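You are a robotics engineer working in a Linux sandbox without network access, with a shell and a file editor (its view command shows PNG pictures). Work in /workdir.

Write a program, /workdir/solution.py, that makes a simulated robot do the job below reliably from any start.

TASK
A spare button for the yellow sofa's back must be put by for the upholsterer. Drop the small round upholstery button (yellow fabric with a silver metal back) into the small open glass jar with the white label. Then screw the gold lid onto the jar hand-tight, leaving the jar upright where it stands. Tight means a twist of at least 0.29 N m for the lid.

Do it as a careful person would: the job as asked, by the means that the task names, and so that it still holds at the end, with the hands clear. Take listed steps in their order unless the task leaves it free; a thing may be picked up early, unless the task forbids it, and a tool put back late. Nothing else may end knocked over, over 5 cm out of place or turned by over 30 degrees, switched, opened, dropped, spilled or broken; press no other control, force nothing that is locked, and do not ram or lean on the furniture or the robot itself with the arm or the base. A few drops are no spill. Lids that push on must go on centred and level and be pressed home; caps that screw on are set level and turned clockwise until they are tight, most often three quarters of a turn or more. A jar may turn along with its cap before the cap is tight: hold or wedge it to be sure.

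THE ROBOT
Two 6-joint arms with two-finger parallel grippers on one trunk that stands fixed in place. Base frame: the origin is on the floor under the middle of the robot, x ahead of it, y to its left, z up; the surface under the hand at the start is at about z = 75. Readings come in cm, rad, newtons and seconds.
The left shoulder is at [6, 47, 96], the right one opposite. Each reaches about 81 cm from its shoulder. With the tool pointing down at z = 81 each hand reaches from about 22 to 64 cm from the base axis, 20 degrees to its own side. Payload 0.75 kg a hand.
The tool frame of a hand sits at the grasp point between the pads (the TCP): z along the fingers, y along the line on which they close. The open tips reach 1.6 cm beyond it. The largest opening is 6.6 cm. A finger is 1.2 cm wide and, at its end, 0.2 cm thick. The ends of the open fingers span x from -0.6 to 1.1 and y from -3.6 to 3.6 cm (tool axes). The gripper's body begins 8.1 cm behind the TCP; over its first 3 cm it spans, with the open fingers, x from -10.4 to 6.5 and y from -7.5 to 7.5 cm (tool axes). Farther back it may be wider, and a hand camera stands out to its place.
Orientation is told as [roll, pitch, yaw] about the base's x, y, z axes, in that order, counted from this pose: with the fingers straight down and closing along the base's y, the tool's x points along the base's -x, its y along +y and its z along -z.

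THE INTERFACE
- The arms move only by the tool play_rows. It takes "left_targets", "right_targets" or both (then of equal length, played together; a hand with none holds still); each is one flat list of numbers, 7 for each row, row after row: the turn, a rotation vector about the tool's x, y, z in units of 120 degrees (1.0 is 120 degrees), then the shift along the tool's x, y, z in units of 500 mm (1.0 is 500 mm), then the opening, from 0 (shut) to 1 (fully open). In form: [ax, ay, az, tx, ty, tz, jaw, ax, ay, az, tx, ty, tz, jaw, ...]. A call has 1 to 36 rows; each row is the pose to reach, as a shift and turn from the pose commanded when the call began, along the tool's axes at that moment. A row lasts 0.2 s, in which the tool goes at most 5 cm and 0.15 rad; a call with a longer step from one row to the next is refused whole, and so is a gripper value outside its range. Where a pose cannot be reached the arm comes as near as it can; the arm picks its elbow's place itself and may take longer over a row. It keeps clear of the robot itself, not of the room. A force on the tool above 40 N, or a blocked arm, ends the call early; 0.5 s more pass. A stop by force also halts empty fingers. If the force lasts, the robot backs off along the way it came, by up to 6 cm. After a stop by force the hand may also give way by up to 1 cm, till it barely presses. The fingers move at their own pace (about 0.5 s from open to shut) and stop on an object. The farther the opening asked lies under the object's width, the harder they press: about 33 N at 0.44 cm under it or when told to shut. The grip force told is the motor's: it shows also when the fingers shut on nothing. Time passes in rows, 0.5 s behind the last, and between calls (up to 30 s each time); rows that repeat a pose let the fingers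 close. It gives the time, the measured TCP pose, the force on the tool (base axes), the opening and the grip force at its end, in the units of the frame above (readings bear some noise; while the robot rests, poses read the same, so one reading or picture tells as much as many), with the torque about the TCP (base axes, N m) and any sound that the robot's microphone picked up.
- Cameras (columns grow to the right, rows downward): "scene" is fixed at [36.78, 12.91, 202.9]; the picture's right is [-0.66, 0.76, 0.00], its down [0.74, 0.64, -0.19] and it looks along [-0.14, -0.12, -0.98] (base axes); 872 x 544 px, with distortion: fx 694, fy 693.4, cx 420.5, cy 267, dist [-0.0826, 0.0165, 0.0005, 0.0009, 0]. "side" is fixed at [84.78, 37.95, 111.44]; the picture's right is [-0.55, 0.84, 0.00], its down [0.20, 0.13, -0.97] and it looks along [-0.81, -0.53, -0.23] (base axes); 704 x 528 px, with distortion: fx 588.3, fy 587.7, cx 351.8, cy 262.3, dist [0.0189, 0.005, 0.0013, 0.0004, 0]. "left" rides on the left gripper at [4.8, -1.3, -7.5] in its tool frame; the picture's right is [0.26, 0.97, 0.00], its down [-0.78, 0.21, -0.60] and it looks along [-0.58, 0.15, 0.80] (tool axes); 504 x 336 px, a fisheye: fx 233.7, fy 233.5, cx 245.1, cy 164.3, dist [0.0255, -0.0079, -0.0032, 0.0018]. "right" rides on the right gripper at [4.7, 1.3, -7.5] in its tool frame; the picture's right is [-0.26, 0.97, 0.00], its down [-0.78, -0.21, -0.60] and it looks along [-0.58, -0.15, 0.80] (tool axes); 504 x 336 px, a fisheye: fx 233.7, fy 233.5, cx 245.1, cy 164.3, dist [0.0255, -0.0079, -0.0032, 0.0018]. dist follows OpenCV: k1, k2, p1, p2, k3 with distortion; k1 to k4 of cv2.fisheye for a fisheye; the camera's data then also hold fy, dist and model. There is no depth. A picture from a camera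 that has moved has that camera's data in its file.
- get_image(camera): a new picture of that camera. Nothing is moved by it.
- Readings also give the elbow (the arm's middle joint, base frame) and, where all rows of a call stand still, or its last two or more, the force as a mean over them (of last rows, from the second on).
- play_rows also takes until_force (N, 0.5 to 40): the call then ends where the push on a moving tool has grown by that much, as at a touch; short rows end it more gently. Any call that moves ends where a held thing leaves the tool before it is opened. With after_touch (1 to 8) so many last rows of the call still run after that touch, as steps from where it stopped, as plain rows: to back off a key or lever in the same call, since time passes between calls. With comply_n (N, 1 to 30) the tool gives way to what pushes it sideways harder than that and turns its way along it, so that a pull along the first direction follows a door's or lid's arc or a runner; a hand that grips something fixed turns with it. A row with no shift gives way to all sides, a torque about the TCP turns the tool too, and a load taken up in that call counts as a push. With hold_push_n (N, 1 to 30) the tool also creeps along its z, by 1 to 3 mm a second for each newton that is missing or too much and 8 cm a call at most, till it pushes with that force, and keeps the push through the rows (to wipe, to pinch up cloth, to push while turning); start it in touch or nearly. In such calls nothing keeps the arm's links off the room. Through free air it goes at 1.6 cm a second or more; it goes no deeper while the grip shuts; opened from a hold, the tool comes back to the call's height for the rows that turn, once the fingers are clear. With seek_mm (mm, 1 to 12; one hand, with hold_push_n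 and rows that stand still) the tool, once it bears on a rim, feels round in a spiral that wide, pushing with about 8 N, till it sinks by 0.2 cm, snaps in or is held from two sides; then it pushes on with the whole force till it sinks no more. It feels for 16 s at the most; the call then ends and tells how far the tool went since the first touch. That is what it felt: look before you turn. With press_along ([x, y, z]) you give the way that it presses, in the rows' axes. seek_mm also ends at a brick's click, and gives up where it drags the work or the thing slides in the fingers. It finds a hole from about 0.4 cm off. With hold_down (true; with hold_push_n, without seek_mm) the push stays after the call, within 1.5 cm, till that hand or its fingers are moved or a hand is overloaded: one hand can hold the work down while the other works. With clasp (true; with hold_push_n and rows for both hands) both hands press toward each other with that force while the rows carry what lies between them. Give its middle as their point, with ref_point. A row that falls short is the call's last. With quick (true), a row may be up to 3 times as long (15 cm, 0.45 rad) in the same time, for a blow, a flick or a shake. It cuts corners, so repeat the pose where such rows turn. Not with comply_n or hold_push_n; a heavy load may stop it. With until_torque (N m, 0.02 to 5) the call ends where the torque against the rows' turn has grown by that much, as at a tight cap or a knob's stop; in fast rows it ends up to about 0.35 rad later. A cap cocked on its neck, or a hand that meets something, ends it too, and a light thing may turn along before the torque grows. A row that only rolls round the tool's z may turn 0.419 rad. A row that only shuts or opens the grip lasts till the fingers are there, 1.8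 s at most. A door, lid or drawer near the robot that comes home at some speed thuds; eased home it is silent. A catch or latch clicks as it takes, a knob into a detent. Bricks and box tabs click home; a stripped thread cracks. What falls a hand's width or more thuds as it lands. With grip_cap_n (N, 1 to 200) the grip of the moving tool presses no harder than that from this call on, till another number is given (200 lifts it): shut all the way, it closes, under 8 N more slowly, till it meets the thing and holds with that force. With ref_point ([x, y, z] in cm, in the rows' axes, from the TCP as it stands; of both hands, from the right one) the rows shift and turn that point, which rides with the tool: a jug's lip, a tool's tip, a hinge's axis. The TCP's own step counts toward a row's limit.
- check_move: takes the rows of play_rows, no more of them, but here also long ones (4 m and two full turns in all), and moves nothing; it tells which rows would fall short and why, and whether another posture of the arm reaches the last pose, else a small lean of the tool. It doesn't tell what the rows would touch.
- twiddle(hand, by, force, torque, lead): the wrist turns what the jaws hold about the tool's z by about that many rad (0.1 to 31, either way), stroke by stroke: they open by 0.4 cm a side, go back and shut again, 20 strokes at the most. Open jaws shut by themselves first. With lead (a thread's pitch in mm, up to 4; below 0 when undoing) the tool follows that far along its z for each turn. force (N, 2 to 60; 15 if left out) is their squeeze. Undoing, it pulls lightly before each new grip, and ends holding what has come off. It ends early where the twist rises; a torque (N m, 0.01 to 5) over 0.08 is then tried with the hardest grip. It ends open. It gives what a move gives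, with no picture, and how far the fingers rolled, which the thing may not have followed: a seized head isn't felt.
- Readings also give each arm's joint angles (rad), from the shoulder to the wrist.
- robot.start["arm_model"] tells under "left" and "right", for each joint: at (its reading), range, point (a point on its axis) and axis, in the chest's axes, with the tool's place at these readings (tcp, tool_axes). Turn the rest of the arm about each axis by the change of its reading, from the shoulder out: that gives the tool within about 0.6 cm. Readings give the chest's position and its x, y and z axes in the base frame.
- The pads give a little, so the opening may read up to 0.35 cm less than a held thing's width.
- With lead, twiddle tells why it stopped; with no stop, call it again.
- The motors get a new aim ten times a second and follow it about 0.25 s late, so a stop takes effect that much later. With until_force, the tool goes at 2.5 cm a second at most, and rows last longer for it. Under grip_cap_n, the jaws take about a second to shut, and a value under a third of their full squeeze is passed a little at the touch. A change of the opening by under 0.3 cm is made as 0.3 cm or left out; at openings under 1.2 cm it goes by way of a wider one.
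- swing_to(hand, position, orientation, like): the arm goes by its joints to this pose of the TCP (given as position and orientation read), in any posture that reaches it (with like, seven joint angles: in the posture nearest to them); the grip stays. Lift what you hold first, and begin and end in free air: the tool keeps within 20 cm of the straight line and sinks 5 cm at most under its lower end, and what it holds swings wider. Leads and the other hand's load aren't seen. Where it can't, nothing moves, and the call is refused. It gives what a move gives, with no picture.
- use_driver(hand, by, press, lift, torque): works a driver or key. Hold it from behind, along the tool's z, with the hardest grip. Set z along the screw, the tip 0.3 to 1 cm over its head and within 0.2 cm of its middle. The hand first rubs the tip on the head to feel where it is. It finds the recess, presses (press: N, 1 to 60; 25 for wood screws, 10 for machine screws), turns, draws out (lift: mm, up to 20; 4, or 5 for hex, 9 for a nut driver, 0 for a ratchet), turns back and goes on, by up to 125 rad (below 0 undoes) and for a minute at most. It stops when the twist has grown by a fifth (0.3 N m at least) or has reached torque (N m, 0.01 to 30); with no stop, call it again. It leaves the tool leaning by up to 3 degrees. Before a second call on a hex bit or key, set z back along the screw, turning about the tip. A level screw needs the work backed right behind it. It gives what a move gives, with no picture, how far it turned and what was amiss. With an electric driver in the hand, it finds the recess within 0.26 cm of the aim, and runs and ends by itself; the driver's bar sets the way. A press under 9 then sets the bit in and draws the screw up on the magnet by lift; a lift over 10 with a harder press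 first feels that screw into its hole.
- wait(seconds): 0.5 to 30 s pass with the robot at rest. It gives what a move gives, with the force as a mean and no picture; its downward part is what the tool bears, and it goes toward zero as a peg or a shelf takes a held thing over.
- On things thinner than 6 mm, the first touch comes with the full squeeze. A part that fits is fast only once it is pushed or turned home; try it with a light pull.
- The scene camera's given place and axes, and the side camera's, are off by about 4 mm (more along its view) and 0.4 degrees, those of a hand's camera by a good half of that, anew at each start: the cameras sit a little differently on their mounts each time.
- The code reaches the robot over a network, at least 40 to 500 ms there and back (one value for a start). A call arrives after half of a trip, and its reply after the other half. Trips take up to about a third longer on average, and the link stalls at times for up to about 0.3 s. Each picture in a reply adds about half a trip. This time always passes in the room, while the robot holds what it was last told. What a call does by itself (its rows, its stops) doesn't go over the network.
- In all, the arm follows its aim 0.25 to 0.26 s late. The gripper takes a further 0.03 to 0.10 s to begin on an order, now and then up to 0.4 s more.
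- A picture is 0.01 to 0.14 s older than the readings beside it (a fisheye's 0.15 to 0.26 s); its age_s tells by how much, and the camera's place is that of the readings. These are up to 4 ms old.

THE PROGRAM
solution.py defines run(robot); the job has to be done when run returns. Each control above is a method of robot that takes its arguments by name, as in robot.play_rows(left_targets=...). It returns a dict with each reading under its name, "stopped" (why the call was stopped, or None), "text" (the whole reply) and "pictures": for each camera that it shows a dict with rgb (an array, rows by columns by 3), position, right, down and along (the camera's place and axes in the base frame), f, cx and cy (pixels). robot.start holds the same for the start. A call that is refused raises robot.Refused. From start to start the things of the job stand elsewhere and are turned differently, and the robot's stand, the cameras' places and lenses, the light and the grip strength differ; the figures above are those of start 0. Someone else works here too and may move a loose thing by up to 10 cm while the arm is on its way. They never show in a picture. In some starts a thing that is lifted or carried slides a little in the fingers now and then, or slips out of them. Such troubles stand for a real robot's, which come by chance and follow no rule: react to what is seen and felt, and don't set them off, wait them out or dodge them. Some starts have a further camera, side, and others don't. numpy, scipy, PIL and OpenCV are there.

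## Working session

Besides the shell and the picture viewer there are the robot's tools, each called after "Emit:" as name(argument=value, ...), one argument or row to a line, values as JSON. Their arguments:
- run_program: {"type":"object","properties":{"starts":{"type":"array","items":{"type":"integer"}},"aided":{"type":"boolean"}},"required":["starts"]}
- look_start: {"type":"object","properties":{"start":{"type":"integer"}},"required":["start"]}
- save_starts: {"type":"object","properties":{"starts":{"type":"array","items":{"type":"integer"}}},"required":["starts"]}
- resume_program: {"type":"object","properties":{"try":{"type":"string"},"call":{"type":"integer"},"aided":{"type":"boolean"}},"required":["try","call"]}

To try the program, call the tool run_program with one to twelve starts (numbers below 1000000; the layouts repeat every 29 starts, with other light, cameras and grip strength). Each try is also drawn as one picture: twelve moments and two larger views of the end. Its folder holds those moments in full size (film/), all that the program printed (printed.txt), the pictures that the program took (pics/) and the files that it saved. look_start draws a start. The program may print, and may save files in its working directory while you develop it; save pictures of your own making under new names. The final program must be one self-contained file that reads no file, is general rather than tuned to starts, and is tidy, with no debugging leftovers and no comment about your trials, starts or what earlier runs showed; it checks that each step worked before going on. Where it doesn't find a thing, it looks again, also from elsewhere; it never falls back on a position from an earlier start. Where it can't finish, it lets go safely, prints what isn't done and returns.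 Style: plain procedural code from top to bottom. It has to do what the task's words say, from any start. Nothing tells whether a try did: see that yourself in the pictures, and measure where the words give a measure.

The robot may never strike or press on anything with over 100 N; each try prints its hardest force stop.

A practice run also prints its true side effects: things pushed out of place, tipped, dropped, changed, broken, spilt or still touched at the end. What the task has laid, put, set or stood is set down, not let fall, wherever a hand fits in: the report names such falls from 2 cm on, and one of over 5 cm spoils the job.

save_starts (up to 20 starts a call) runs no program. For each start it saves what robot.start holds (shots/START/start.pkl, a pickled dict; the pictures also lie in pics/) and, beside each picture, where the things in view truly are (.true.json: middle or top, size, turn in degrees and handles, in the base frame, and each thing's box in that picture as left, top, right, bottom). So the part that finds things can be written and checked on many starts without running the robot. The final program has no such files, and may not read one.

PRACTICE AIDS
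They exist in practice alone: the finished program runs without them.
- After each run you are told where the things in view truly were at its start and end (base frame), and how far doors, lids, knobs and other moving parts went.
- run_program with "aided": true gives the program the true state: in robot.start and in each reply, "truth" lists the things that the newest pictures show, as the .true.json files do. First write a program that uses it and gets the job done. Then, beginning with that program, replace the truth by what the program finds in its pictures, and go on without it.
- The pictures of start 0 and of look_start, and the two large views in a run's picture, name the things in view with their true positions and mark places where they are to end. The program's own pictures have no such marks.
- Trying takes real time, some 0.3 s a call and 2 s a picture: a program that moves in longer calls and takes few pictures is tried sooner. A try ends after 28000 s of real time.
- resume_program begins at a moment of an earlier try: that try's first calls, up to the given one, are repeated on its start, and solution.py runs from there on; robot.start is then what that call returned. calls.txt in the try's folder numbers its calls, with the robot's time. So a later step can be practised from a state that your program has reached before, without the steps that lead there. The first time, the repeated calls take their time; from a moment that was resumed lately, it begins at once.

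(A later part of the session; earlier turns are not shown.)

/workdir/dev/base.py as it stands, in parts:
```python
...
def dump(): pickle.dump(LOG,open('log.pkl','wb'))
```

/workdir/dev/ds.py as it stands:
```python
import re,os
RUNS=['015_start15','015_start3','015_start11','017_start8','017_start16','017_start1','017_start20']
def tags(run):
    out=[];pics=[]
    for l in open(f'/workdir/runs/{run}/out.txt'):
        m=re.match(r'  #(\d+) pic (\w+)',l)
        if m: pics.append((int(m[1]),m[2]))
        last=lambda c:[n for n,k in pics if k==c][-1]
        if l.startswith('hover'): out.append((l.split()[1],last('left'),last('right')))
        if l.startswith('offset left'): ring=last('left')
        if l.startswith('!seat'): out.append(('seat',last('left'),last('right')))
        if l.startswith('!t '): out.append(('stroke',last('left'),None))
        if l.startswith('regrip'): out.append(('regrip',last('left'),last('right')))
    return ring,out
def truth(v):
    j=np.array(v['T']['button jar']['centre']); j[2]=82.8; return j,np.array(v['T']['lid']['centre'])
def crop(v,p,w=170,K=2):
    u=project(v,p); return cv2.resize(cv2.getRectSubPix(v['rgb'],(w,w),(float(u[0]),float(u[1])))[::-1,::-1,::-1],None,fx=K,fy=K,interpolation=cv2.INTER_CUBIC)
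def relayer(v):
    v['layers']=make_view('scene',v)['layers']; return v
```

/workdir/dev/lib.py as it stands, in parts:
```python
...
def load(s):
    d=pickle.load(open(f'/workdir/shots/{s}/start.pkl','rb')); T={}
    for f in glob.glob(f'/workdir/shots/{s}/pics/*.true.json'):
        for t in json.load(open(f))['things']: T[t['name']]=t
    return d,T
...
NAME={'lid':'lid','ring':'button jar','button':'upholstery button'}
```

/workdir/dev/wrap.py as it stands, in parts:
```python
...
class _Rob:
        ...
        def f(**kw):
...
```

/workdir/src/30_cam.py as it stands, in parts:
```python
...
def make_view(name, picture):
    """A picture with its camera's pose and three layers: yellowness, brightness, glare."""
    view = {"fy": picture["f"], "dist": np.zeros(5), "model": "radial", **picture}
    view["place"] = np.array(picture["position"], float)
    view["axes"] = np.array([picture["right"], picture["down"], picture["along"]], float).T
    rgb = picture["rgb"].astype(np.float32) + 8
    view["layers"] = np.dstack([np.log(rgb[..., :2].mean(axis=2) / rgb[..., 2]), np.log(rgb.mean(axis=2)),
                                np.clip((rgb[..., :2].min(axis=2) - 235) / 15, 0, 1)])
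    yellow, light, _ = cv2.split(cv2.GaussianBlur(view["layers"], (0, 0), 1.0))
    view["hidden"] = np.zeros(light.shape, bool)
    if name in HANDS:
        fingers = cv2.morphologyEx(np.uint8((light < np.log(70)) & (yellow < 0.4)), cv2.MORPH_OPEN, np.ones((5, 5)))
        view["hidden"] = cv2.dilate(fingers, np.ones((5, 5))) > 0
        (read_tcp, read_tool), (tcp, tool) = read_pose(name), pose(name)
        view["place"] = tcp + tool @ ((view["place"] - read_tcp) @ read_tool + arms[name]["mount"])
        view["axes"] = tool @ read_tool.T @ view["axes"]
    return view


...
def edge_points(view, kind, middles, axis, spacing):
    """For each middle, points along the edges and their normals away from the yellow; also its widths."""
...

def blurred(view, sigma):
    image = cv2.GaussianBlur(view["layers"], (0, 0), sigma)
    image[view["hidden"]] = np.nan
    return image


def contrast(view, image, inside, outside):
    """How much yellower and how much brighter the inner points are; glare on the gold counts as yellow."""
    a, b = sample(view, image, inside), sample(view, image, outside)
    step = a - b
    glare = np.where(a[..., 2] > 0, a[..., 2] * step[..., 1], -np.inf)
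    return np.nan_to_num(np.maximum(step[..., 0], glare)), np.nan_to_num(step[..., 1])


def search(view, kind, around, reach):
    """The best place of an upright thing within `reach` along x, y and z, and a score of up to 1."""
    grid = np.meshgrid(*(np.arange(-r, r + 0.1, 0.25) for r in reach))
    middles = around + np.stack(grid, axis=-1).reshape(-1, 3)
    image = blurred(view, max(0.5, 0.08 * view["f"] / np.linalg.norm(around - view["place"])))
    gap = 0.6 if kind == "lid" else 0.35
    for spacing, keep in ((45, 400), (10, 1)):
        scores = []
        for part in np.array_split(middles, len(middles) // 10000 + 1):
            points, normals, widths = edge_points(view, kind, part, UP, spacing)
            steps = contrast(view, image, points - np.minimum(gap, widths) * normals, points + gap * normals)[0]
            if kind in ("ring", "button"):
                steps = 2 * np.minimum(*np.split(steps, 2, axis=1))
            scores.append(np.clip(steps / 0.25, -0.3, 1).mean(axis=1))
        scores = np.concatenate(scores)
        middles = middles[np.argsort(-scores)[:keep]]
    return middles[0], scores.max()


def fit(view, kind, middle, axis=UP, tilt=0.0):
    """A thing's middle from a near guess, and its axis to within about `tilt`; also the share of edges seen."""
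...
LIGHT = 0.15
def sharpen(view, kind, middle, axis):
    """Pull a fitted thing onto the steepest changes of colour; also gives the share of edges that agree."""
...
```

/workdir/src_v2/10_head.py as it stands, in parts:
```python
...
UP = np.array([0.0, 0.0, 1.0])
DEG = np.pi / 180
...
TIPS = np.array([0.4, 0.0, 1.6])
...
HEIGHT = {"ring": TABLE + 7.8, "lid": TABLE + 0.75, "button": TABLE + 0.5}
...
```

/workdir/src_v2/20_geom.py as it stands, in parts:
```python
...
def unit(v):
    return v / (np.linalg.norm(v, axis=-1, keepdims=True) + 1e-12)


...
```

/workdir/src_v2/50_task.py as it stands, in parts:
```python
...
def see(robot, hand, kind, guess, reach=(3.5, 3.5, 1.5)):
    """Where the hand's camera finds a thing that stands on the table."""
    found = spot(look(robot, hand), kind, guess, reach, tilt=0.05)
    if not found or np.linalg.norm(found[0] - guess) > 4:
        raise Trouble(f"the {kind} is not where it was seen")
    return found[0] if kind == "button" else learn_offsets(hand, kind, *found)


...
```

View /workdir/v/a.png

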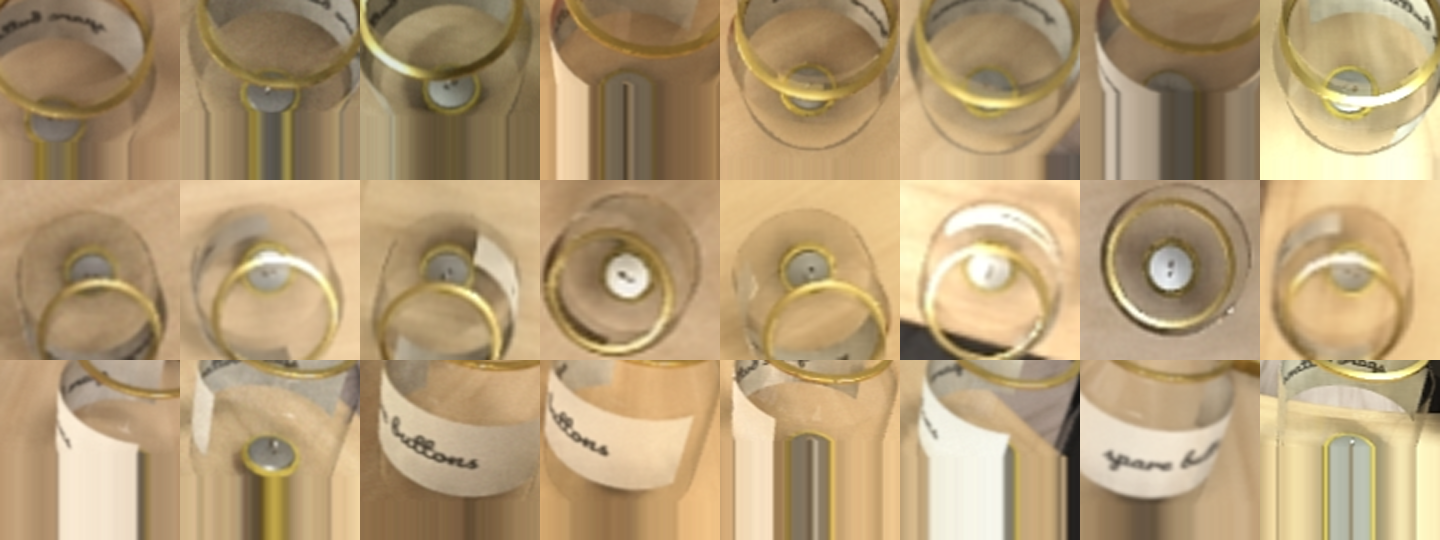

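```bash
cd /workdir && python3 - <<'E'
s=open('src/30_cam.py').read()
s=s.replace('''    yellow, light, _ = cv2.split(cv2.GaussianBlur(view["layers"], (0, 0), 1.0))
    view["hidden"] = np.zeros(light.shape, bool)
''','').replace('''        fingers = cv2.morphologyEx(np.uint8((light < np.log(70)) & (yellow < 0.4)), cv2.MORPH_OPEN, np.ones((5, 5)))
        view["hidden"] = cv2.dilate(fingers, np.ones((5, 5))) > 0
''','').replace('''def blurred(view, sigma):
    image = cv2.GaussianBlur(view["layers"], (0, 0), sigma)
    image[view["hidden"]] = np.nan
    return image


''','').replace('blurred(view, ','cv2.GaussianBlur(view["layers"], (0, 0), ')
s=s.replace("def search(view, kind, around, reach):","def search(view, kind, around, reach, avoid=()):").replace('''.reshape(-1, 3)
''','''.reshape(-1, 3)
    for place in avoid:
        middles = middles[np.linalg.norm((middles - place)[:, :2], axis=1) > 4]
''')
open('src/30_cam.py','w').write(s)
E
cat > t36.py <<'E'
exec(open('dev/lib.py').read()); exec(open('dev/ds.py').read())
S=pickle.load(open('v/see.pkl','rb')); O=pickle.load(open('v/see_out2.pkl','rb'))
d=np.array([[o[0][2]-75.5,s[4][2]-75.5,np.linalg.norm(o[0]-s[4]),o[2],o[3]] for s,o in zip(S,O) if s[2]=='button' and o[3]>.5]); print('button',d.mean(0),d.std(0),d.min(0))
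print([(s[2],round(o[2],2),round(o[3],2)) for s,o in zip(S,O) if o[3]<.65])
R={k:[] for k in NAME}; leg=[]
for s in range(40):
    d,T=load(s); v=make_view('scene',d['pictures']['scene']); leg.append(T['spare sofa leg']['centre'][:2] if 'spare sofa leg' in T else None)
    for k in NAME:
        if NAME[k] not in T: continue
        p=np.r_[T[NAME[k]]['centre'][:2],HEIGHT[k]]
        m,sc=search(v,k,p,(2.5,2.5,0)); f,fs=search(v,k,np.array([40,0,HEIGHT[k]]),(20,40,0),[m]); R[k].append((s,sc,fs,*f[:2]))
print(leg[:29])
for k,r in R.items():
    r=np.array(r); print(k,'true',[(int(a),round(b,2)) for a,b in r[np.argsort(r[:,1])][:22,:2].tolist()]); print(r[np.argsort(-r[:,2])][:6])
E
python3 t36.py
```

```text
button [ 0.01 -0.02  0.11  0.91  0.95] [0.21 0.22 0.06 0.12 0.06] [-0.42 -0.47  0.03  0.54  0.83]
[('lid', np.float32(0.77), np.float64(0.56)), ('button', np.float32(0.11), np.float64(0.16)), ('ring', np.float32(0.47), np.float64(0.59)), ('ring', np.float32(0.59), np.float64(0.63))]
[[60.0, -11.0], [60.0, -6.0], [65.0, -6.0], [65.0, -6.0], [55.0, -6.0], [65.0, -11.0], [60.8, 9.9], [65.0, -6.0], [65.0, -6.0], [60.0, -11.0], [60.0, -6.0], [60.0, -11.0], [65.0, -11.0], [60.0, -6.0], [60.0, -6.0], [65.0, -6.0], [55.0, -1.0], [60.0, -6.0], [60.0, -11.0], [60.0, -11.0], [65.0, -11.0], [60.0, -6.0], [60.0, -6.0], [60.0, -11.0], [60.0, -11.0], [60.0, -6.0], [60.0, -6.0], [55.0, -11.0], [60.0, -11.0]]
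lid true [(37, 0.76), (8, 0.81), (38, 0.88), (5, 0.89), (29, 0.91), (0, 0.96), (35, 0.99), (30, 1.0), (7, 1.0), (9, 1.0), (10, 1.0), (11, 1.0), (12, 1.0), (4, 1.0), (3, 1.0), (2, 1.0), (15, 1.0), (14, 1.0), (16, 1.0), (17, 1.0), (20, 1.0), (21, 1.0)]
[[  4.     1.     0.81  55.75  -6.  ]
 [ 16.     1.     0.81  49.   -19.  ]
 [ 17.     1.     0.8   59.    -6.25]
 [ 30.     1.     0.78  59.25  -6.  ]
 [  1.     1.     0.77  60.    -7.  ]
 [  8.     0.81   0.74  59.25   9.  ]]
ring true [(10, 0.62), (30, 0.66), (8, 0.67), (32, 0.67), (37, 0.71), (35, 0.72), (1, 0.73), (33, 0.74), (6, 0.76), (0, 0.76), (17, 0.77), (24, 0.79), (22, 0.83), (23, 0.83), (2, 0.83), (27, 0.84), (36, 0.84), (5, 0.84), (26, 0.85), (38, 0.85), (34, 0.85), (29, 0.86)]
[[  8.     0.67   0.6   40.25 -12.75]
 [ 18.     0.97   0.46  53.25 -27.25]
 [ 16.     0.93   0.37  49.5  -17.  ]
 [  1.     0.73   0.35  55.5  -20.5 ]
 [ 13.     0.93   0.35  55.75  16.25]
 [  4.     0.88   0.33  50.75  12.75]]
button true [(24, 0.44), (35, 0.6), (32, 0.63), (37, 0.65), (17, 0.66), (8, 0.69), (0, 0.69), (10, 0.74), (11, 0.77), (30, 0.78), (38, 0.79), (27, 0.79), (39, 0.79), (4, 0.79), (3, 0.8), (20, 0.83), (15, 0.84), (6, 0.85), (18, 0.87), (13, 0.87), (23, 0.88), (19, 0.88)]
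[[25.    0.96  0.69 55.5  13.5 ]
 [13.    0.87  0.68 55.   13.5 ]
 [30.    0.78  0.66 55.   15.  ]
 [27.    0.79  0.64 51.25  7.75]
 [ 4.    0.79  0.64 50.5  12.75]
 [ 1.    1.    0.63 55.25 12.5 ]]
```

```bash
cd /workdir && cat > t37.py <<'E'
exec(open('dev/lib.py').read()); exec(open('dev/ds.py').read())
for kk in map(float,sys.argv[1:]):
  R={k:[] for k in NAME}
  for s in range(40):
    d,T=load(s); v=make_view('scene',d['pictures']['scene']); L=np.log(v['rgb'].astype(np.float32)+8); v['layers'][...,0]=L@np.float32([-kk,1+kk,-1])
    for k in NAME:
        if NAME[k] not in T: continue
        p=np.r_[T[NAME[k]]['centre'][:2],HEIGHT[k]]
        m,sc=search(v,k,p,(2.5,2.5,0)); f,fs=search(v,k,np.array([40,0,HEIGHT[k]]),(20,40,0),[m]); R[k].append((s,sc,fs,*f[:2]))
  for k,r in R.items():
    r=np.array(r); print(kk,k,'true',' '.join('%d:%.2f'%(a,b) for a,b in r[np.argsort(r[:,1])][:7,:2]),'| false',' '.join('%d:%.2f(%.0f,%.0f)'%(a,c,x,y) for a,b,c,x,y in r[np.argsort(-r[:,2])][:5]),'| margin',np.sort(r[:,1]-r[:,2])[:4])
E
python3 t37.py 0 1 > v/o1 & python3 t37.py 0.5 -0.5; wait; cat v/o1
```

```text
0.5 lid true 37:0.75 38:0.85 5:0.86 29:0.90 8:0.90 0:0.92 32:1.00 | false 16:0.80(49,-19) 18:0.75(55,-30) 1:0.69(54,-22) 17:0.68(53,-21) 27:0.65(53,-25) | margin [0.1  0.2  0.24 0.25]
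0.5 ring true 10:0.60 32:0.67 37:0.74 17:0.74 30:0.75 6:0.75 0:0.78 | false 8:0.46(40,-13) 18:0.44(53,-27) 16:0.36(50,-17) 1:0.32(56,-20) 11:0.29(43,12) | margin [0.33 0.45 0.47 0.52]
0.5 button true 10:0.76 24:0.77 35:0.81 37:0.82 8:0.85 17:0.86 0:0.87 | false 30:0.56(55,28) 4:0.55(50,28) 10:0.54(56,28) 25:0.52(56,29) 14:0.51(56,34) | margin [0.22 0.3  0.35 0.38]
-0.5 lid true 37:0.76 8:0.81 38:0.88 5:0.89 29:0.91 0:0.96 35:0.99 | false 16:0.81(49,-19) 4:0.81(56,-6) 17:0.79(59,-6) 30:0.77(59,-6) 1:0.77(60,-7) | margin [0.08 0.1  0.19 0.19]
-0.5 ring true 10:0.62 30:0.66 8:0.67 32:0.67 37:0.72 35:0.73 1:0.74 | false 8:0.60(40,-13) 18:0.46(53,-27) 16:0.37(50,-17) 1:0.35(56,-20) 30:0.32(36,-12) | margin [0.07 0.33 0.34 0.39]
-0.5 button true 24:0.45 35:0.61 32:0.64 37:0.65 17:0.67 0:0.69 8:0.70 | false 25:0.69(56,14) 13:0.68(55,14) 30:0.65(55,15) 27:0.64(51,8) 4:0.63(50,13) | margin [0.09 0.1  0.13 0.16]
0.0 lid true 37:0.75 8:0.85 38:0.87 5:0.87 29:0.90 0:0.95 35:1.00 | false 16:0.80(49,-19) 18:0.74(55,-30) 4:0.71(56,-6) 1:0.70(54,-22) 17:0.68(53,-21) | margin [0.1  0.2  0.2  0.25]
0.0 ring true 10:0.61 32:0.68 30:0.70 8:0.70 37:0.73 17:0.76 6:0.76 | false 8:0.55(40,-13) 18:0.45(53,-27) 16:0.37(50,-17) 1:0.33(56,-20) 11:0.31(43,12) | margin [0.15 0.43 0.45 0.45]
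0.0 button true 24:0.60 37:0.66 35:0.70 10:0.75 17:0.77 0:0.77 8:0.78 | false 30:0.57(55,15) 11:0.56(45,16) 21:0.55(56,15) 4:0.55(50,28) 10:0.54(56,28) | margin [0.21 0.24 0.28 0.31]
1.0 lid true 37:0.75 38:0.84 5:0.85 0:0.88 29:0.88 8:0.98 6:1.00 | false 16:0.79(49,-19) 18:0.76(55,-30) 20:0.72(60,36) 38:0.70(56,36) 1:0.69(54,-21) | margin [0.1  0.15 0.21 0.22]
1.0 ring true 10:0.59 32:0.66 6:0.72 17:0.74 37:0.75 0:0.79 1:0.81 | false 18:0.44(53,-27) 38:0.36(56,38) 16:0.36(50,-17) 19:0.34(55,38) 9:0.33(55,38) | margin [0.43 0.49 0.51 0.55]
1.0 button true 10:0.75 35:0.90 24:0.90 8:0.90 37:0.93 17:0.94 27:0.94 | false 30:0.56(55,28) 4:0.55(50,28) 10:0.54(56,28) 24:0.53(56,40) 9:0.52(56,40) | margin [0.21 0.37 0.4  0.43]
```

```bash
cd /workdir && python3 - <<'E'
s=open('src/30_cam.py').read()
s=s.replace("np.log(rgb[..., :2].mean(axis=2) / rgb[..., 2])","np.log(rgb) @ np.float32([-0.5, 1.5, -1])")
s+='''

def measure(view, kind, middle, axis=UP):
    """A thing's middle and axis in a close picture from a near guess, or None if it does not show."""
    guess = middle  #dev
    middle, axis, seen = fit(view, kind, middle, axis, 0.04)
    agree = 1.0
    if kind != "button":
        middle, axis, agree = sharpen(view, kind, middle, axis)
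    if kind == "ring":
        # Its shading makes the ring look a little flatter than it is.
        ray = unit(middle - view["place"])
        axis = unit(axis + 0.05 * (ray @ axis) * ray)
    print('spot', kind, middle, 'd', middle - guess, 'tilt', axis[:2] / DEG, 'seen %.2f agree %.2f' % (seen, agree))  #dev
    measure.last = seen, agree  #dev
    return middle, axis
'''
open('src/30_cam.py','w').write(s)
E
cat > t31.py <<'E'
exec(open('dev/lib.py').read()); exec(open('dev/ds.py').read())
S=pickle.load(open('v/see.pkl','rb')); O=[]
for run,n,kind,g,old,v in S:
    relayer(v)
    m,sc=search(v,kind,g,(3.5,3.5,1.5)); a=UP
    if kind=='lid': m,a,seen=fit(v,kind,m,UP,0.04)
    m,a=measure(v,'lid from above' if kind=='lid' else kind,m,a)
    O.append((m,a,sc,*measure.last)); v.pop('layers')
pickle.dump(O,open('v/see_out2.pkl','wb'))
E
cp v/see_out2.pkl v/see_out1.pkl
cat > t28.py <<'E'
exec(open('dev/lib.py').read()); exec(open('dev/ds.py').read())
D=pickle.load(open('v/hold.pkl','rb')); _p=print
def print(*a):
    if a[0]!='spot': _p(*a)
rng=np.random.default_rng(1); E=[]; K='lid from below'
for run,v,rest in D:
    relayer(v); at,ax=v['tcp']; out=unit(ax[:,2]*[1,1,0]); B=np.array([out,np.cross(UP,out),UP])
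    m,sc=search(v,'ring',at+ax@TIPS+3.2*UP+0.8*out,(1.5,1.5,1)); m,a=measure(v,'ring',m)
    print(run,'ring',(B@a)[:2]/DEG,'%.2f %.2f'%measure.last)
    for t,v,_ in rest[1:4]:
        relayer(v); j,L=truth(v)
        lm,sc=search(v,K,m+L-j+rng.normal(size=3)*.4,(1.5,1.5,1)); l2,a2=measure(v,K,lm)
        print('  ',t,B@(lm-m-L+j),'%.2f new'%sc,B@(l2-m-L+j),(B@a2)[:2]/DEG,v['T']['lid']['tilt'],'%.2f %.2f'%measure.last)
E
python3 t31.py >/dev/null & python3 t28.py; wait; python3 t34.py | tail -4
cat > t32.py <<'E'
exec(open('dev/lib.py').read()); exec(open('dev/ds.py').read())
S=pickle.load(open('v/see.pkl','rb')); O=[pickle.load(open('v/see_out%d.pkl'%k,'rb')) for k in(1,2)]
for i,(run,n,kind,g,old,v) in enumerate(S):
    a,b=O[0][i],O[1][i]
    if np.linalg.norm(a[0]-b[0])>0.2 or b[3]<.75 or b[2]<.6: print(i,run,n,v['name'][0],kind,a[0]-old,'%.2f %.2f %.2f'%a[2:],b[0]-old,'%.2f %.2f %.2f'%b[2:])
d=np.array([[o[0][2]-75.5,s[4][2]-75.5,np.linalg.norm(o[0]-s[4]),o[2],o[3]] for s,o in zip(S,O[1]) if s[2]=='button' and o[3]>.5]); print('button',d.mean(0),d.std(0),d.min(0))
E
python3 t32.py
```

```text
015_start15 ring [0.43 0.07] 0.99 0.76
   5.0 [0.13 0.17 0.38] 0.99 new [ 0.02 -0.01  0.15] [0.14 0.22] 1 1.00 0.69
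   4.0 [-0.05 -0.29  0.18] 0.98 new [0.02 0.05 0.15] [0.03 0.46] 1 1.00 0.73
   3.2 [0.25 0.1  0.4 ] 0.91 new [0.07 0.02 0.1 ] [-0.34  0.58] 1 1.00 0.75
015_start3 ring [ 0.2  -0.39] 0.94 0.64
   5.0 [ 0.09 -0.1   0.22] 0.97 new [-0.07 -0.08  0.16] [-0.2   1.52] 1 0.97 0.66
   4.0 [ 0.61 -0.16  0.56] 0.97 new [-0.06 -0.07  0.09] [-0.32  1.57] 1 0.98 0.67
   3.2 [0.88 0.16 0.63] 0.93 new [-0.02 -0.14  0.06] [-0.25  1.15] 1 0.96 0.66
015_start11 ring [ 0.1  -0.07] 1.00 0.80
   5.0 [-0.95 -0.09 -0.75] 0.97 new [ 0.01 -0.04  0.12] [1.72 1.34] 3 0.99 0.51
   4.0 [-0.04 -0.1   0.15] 0.95 new [ 0.01 -0.06  0.02] [-0.81  2.21] 3 0.98 0.75
   3.2 [-0.56 -0.21 -0.32] 0.87 new [ 0.08 -0.04  0.06] [2.02 1.03] 2 0.91 0.50
017_start8 ring [ 0.4  -0.24] 0.99 0.75
   5.0 [-0.83 -0.11 -0.66] 1.00 new [-0.03 -0.01  0.07] [ 0.33 -1.29] 1 1.00 0.72
   4.0 [-0.32  0.02  0.1 ] 0.98 new [-0.05 -0.06  0.14] [-0.09 -0.7 ] 1 1.00 0.76
   3.2 [-0.75 -0.11 -0.48] 0.85 new [0.03 0.08 0.1 ] [ 0.02 -0.81] 1 0.98 0.76
017_start16 ring [ 0.39 -0.11] 0.97 0.63
   5.0 [-0.24  0.2  -0.18] 1.00 new [-0.04  0.04  0.11] [-0.19  0.87] 1 1.00 0.74
   4.0 [-1.14 -0.11 -0.52] 0.98 new [-0.1   0.01  0.13] [0.01 0.9 ] 1 1.00 0.79
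   3.2 [-0.09 -0.09  0.21] 0.95 new [-0.12  0.01  0.12] [0.04 0.81] 1 1.00 0.76
017_start1 ring [ 0.16 -0.54] 0.98 0.82
   5.0 [-0.19 -0.19  0.05] 0.97 new [-0.08 -0.12  0.09] [0.39 1.45] 1 0.99 0.56
   4.0 [0.8  0.2  0.88] 0.94 new [ 0.04 -0.05  0.16] [-0.76  0.47] 1 1.00 0.64
   3.2 [0.74 0.01 0.8 ] 0.81 new [0.07 0.03 0.13] [-0.15  0.2 ] 0 0.91 0.56
017_start20 ring [ 0.05 -0.03] 0.97 0.79
   5.0 [-0.58  0.01 -0.38] 1.00 new [ 0.01 -0.03  0.2 ] [ 0.92 -0.73] 1 0.99 0.67
   4.0 [-0.25 -0.05  0.12] 0.99 new [ 0.03 -0.    0.13] [ 0.33 -0.89] 1 0.99 0.73
   3.2 [-0.36 -0.03  0.11] 0.93 new [ 0.   -0.04  0.14] [ 0.33 -0.52] 1 1.00 0.75
lid 24 [39.59 12.69  0.04  0.02 -0.02 -0.17  0.37] [10.03  4.28  0.09  0.02  0.04  0.71  0.35]
ring hi 24 [45.84 16.33 -0.07 -0.04 -0.    0.48 -0.23] [8.48 0.59 0.11 0.07 0.05 0.9  0.85]
ring mid 18 [29.18 16.3  -0.09 -0.   -0.05 -0.16 -0.06] [4.94 0.74 0.08 0.03 0.05 0.15 0.54]
ring low 41 [-15.07  13.47   0.02   0.01  -0.01  -0.03  -0.1 ] [2.24 2.58 0.06 0.02 0.03 0.27 0.16]
9 015_start15 47 l ring [-0.    0.12  0.08] 0.70 0.86 0.50 [-0.    0.13  0.08] 0.56 0.84 0.50
28 015_start3 40 l ring [-0.09 -0.04  0.02] 0.90 0.96 0.56 [ 1.01  0.93 -0.27] 0.76 0.93 0.65
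39 015_start3 78 l ring [ 0.02  0.04 -0.02] 0.92 0.96 0.65 [-0.27 -0.19  0.09] 0.84 0.94 0.63
53 015_start11 58 r lid [-0.09  0.03  0.04] 0.77 0.56 0.30 [-0.09  0.03  0.04] 0.77 0.57 0.30
61 017_start8 10 l button [-0.61 -0.18 -0.45] 0.11 0.16 0.00 [-0.5   0.05  0.02] 0.15 0.16 1.00
77 017_start8 77 r lid [-0.1  -0.05 -0.94] 0.88 0.81 0.27 [-0.41 -0.02  0.24] 0.84 0.72 0.59
131 017_start20 21 l button [-0.01 -0.04 -0.01] 0.54 0.84 0.00 [-0.02 -0.02  0.  ] 0.58 0.87 1.00
151 017_start6 25 l ring [0.04 0.14 0.49] 0.73 0.77 0.42 [0.04 0.14 0.49] 0.72 0.74 0.42
165 014_start0 30 l ring [-0.    0.1   0.05] 0.61 0.67 0.48 [-0.    0.1   0.05] 0.60 0.66 0.48
181 014_start2 18 l ring [-0.02 -0.01 -0.11] 0.57 0.69 0.47 [-0.01 -0.01 -0.07] 0.57 0.74 0.47
186 014_start2 33 l ring [-0.54 -0.08  0.26] 0.47 0.59 0.37 [-0.54 -0.08  0.26] 0.44 0.58 0.37
189 014_start2 43 r ring [-0.12 -0.08  0.06] 0.68 0.73 0.50 [-0.12 -0.08  0.06] 0.67 0.73 0.50
196 014_start2 64 r ring [-0.09 -0.47  0.2 ] 0.59 0.63 0.43 [-0.09 -0.47  0.2 ] 0.59 0.63 0.43
button [-0.02 -0.02  0.11  0.92  0.96] [0.22 0.22 0.08 0.11 0.06] [-0.42 -0.47  0.01  0.58  0.83]
```

```bash
cd /workdir && cat > t38.py <<'E'
exec(open('dev/lib.py').read()); exec(open('dev/ds.py').read())
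S=pickle.load(open('v/see.pkl','rb')); O=pickle.load(open('v/see_out1.pkl','rb'))
def ys(v,kind,m,a,gap=0.1):
    im=cv2.GaussianBlur(v['layers'],(0,0),0.8); p,n,w=edge_points(v,kind,m[None],a,4)
    return np.tanh(np.maximum(contrast(v,im,p-gap*n,p+gap*n)[0],-.2)/.4).mean()
for i in (28,39,38,9,47):
    v=relayer(S[i][5]); m=O[i][0]; ray=unit(m-v['place']); print(i,'elev',np.arcsin(ray[2])/DEG)
    for s in(-1.2,-.8,-.4,0,.4,.8,1.2):
        a=sharpen(v,'ring',m+s*ray,O[i][1]); o='%.1f sharp %.2f w%.2f y%.3f'%(s,(a[0]-m)@ray,a[2],ys(v,'ring',*a[:2]))
        for LIGHT in(0,.15):
            f=fit(v,'ring',m+s*ray,UP,.04); a=sharpen(v,'ring',*f[:2]); o+=' | fit %.2f -> %.2f w%.2f y%.3f'%((f[0]-m)@ray,(a[0]-m)@ray,a[2],ys(v,'ring',*a[:2]))
        print(o)
E
python3 t38.py; python3 t33.py 28 39 38 9
```

```text
28 elev 11.160664163476666
-1.2 sharp -0.02 w0.56 y0.326 | fit -0.62 -> -1.45 w0.64 y0.345 | fit -0.84 -> -1.49 w0.65 y0.343
-0.8 sharp -0.01 w0.56 y0.326 | fit -0.58 -> -1.39 w0.64 y0.348 | fit -0.86 -> -1.49 w0.65 y0.343
-0.4 sharp -0.00 w0.56 y0.327 | fit -0.56 -> -1.36 w0.64 y0.350 | fit -0.80 -> -1.49 w0.65 y0.343
0.0 sharp 0.01 w0.56 y0.327 | fit -0.56 -> -1.33 w0.63 y0.351 | fit -0.80 -> -1.49 w0.65 y0.343
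0.4 sharp 0.10 w0.57 y0.330 | fit -0.55 -> -1.19 w0.63 y0.357 | fit -0.78 -> -1.49 w0.65 y0.343
0.8 sharp 0.12 w0.58 y0.330 | fit -0.53 -> -1.17 w0.63 y0.358 | fit -0.48 -> -0.00 w0.57 y0.327
1.2 sharp 0.13 w0.58 y0.331 | fit -0.52 -> -1.18 w0.63 y0.358 | fit -0.80 -> -1.49 w0.65 y0.343
39 elev 15.506916704586846
-1.2 sharp -1.36 w0.44 y0.259 | fit 0.13 -> -0.01 w0.65 y0.558 | fit 0.10 -> -0.01 w0.65 y0.558
-0.8 sharp -0.01 w0.66 y0.558 | fit 0.13 -> -0.01 w0.65 y0.558 | fit 0.15 -> 0.00 w0.65 y0.558
-0.4 sharp -0.01 w0.66 y0.558 | fit 0.14 -> -0.01 w0.65 y0.558 | fit 0.17 -> -0.00 w0.65 y0.558
0.0 sharp -0.01 w0.66 y0.558 | fit 0.15 -> -0.01 w0.65 y0.558 | fit 0.16 -> 0.25 w0.60 y0.542
0.4 sharp 0.39 w0.63 y0.513 | fit 0.15 -> -0.01 w0.65 y0.558 | fit 0.19 -> 0.39 w0.63 y0.513
0.8 sharp 0.39 w0.63 y0.513 | fit 0.15 -> -0.01 w0.65 y0.558 | fit 0.19 -> 0.39 w0.63 y0.513
1.2 sharp 0.39 w0.63 y0.513 | fit 0.17 -> -0.01 w0.65 y0.558 | fit 0.17 -> 0.36 w0.62 y0.521
38 elev 15.945325840799452
-1.2 sharp -1.39 w0.41 y0.168 | fit 0.03 -> -0.00 w0.65 y0.557 | fit 0.03 -> -0.00 w0.65 y0.557
-0.8 sharp -0.00 w0.65 y0.557 | fit 0.03 -> -0.00 w0.65 y0.557 | fit 0.03 -> -0.00 w0.65 y0.557
-0.4 sharp -0.00 w0.65 y0.557 | fit 0.03 -> -0.00 w0.65 y0.557 | fit 0.03 -> -0.00 w0.65 y0.557
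0.0 sharp -0.00 w0.65 y0.557 | fit 0.04 -> -0.00 w0.65 y0.557 | fit 0.04 -> -0.00 w0.65 y0.557
0.4 sharp 0.00 w0.65 y0.557 | fit 0.04 -> -0.00 w0.65 y0.557 | fit 0.04 -> -0.00 w0.65 y0.557
0.8 sharp 0.77 w0.55 y0.392 | fit 0.04 -> -0.00 w0.65 y0.557 | fit 0.04 -> -0.00 w0.65 y0.557
1.2 sharp 0.77 w0.55 y0.392 | fit 0.04 -> -0.00 w0.65 y0.557 | fit 0.05 -> -0.00 w0.65 y0.557
9 elev -27.228736237605382
-1.2 sharp -1.11 w0.47 y0.274 | fit -1.72 -> -1.97 w0.39 y0.294 | fit -1.74 -> -1.99 w0.39 y0.292
-0.8 sharp -1.13 w0.47 y0.276 | fit -1.71 -> -1.97 w0.39 y0.294 | fit -1.74 -> -1.98 w0.39 y0.293
-0.4 sharp -0.01 w0.50 y0.290 | fit -1.72 -> -1.97 w0.39 y0.294 | fit -1.70 -> -1.94 w0.40 y0.295
0.0 sharp -0.01 w0.50 y0.290 | fit -1.72 -> -1.96 w0.39 y0.294 | fit -1.73 -> -1.97 w0.39 y0.294
0.4 sharp -0.00 w0.50 y0.290 | fit -1.68 -> -1.93 w0.40 y0.295 | fit -1.73 -> -1.98 w0.39 y0.293
0.8 sharp 0.02 w0.50 y0.288 | fit 0.55 -> 0.00 w0.50 y0.289 | fit -1.69 -> -1.96 w0.40 y0.294
1.2 sharp 0.19 w0.50 y0.281 | fit 0.58 -> 0.00 w0.50 y0.289 | fit 0.37 -> -0.00 w0.50 y0.290
47 elev 9.718994147467622
-1.2 sharp -0.73 w0.62 y0.373 | fit 0.53 -> -0.00 w0.75 y0.460 | fit 0.57 -> -0.00 w0.75 y0.460
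-0.8 sharp -0.00 w0.75 y0.460 | fit 0.57 -> -0.00 w0.75 y0.460 | fit 0.62 -> -0.00 w0.75 y0.460
-0.4 sharp -0.00 w0.75 y0.460 | fit 0.58 -> -0.00 w0.75 y0.460 | fit 0.62 -> -0.00 w0.75 y0.460
0.0 sharp -0.00 w0.75 y0.460 | fit 0.58 -> -0.00 w0.75 y0.460 | fit 0.61 -> -0.00 w0.75 y0.460
0.4 sharp -0.00 w0.75 y0.460 | fit 0.58 -> -0.00 w0.75 y0.460 | fit 0.61 -> -0.00 w0.75 y0.460
0.8 sharp -0.00 w0.75 y0.460 | fit 0.60 -> 0.00 w0.75 y0.460 | fit 0.62 -> -0.00 w0.75 y0.460
1.2 sharp -0.00 w0.75 y0.460 | fit 0.62 -> -0.00 w0.75 y0.460 | fit 0.66 -> -0.00 w0.75 y0.460
```

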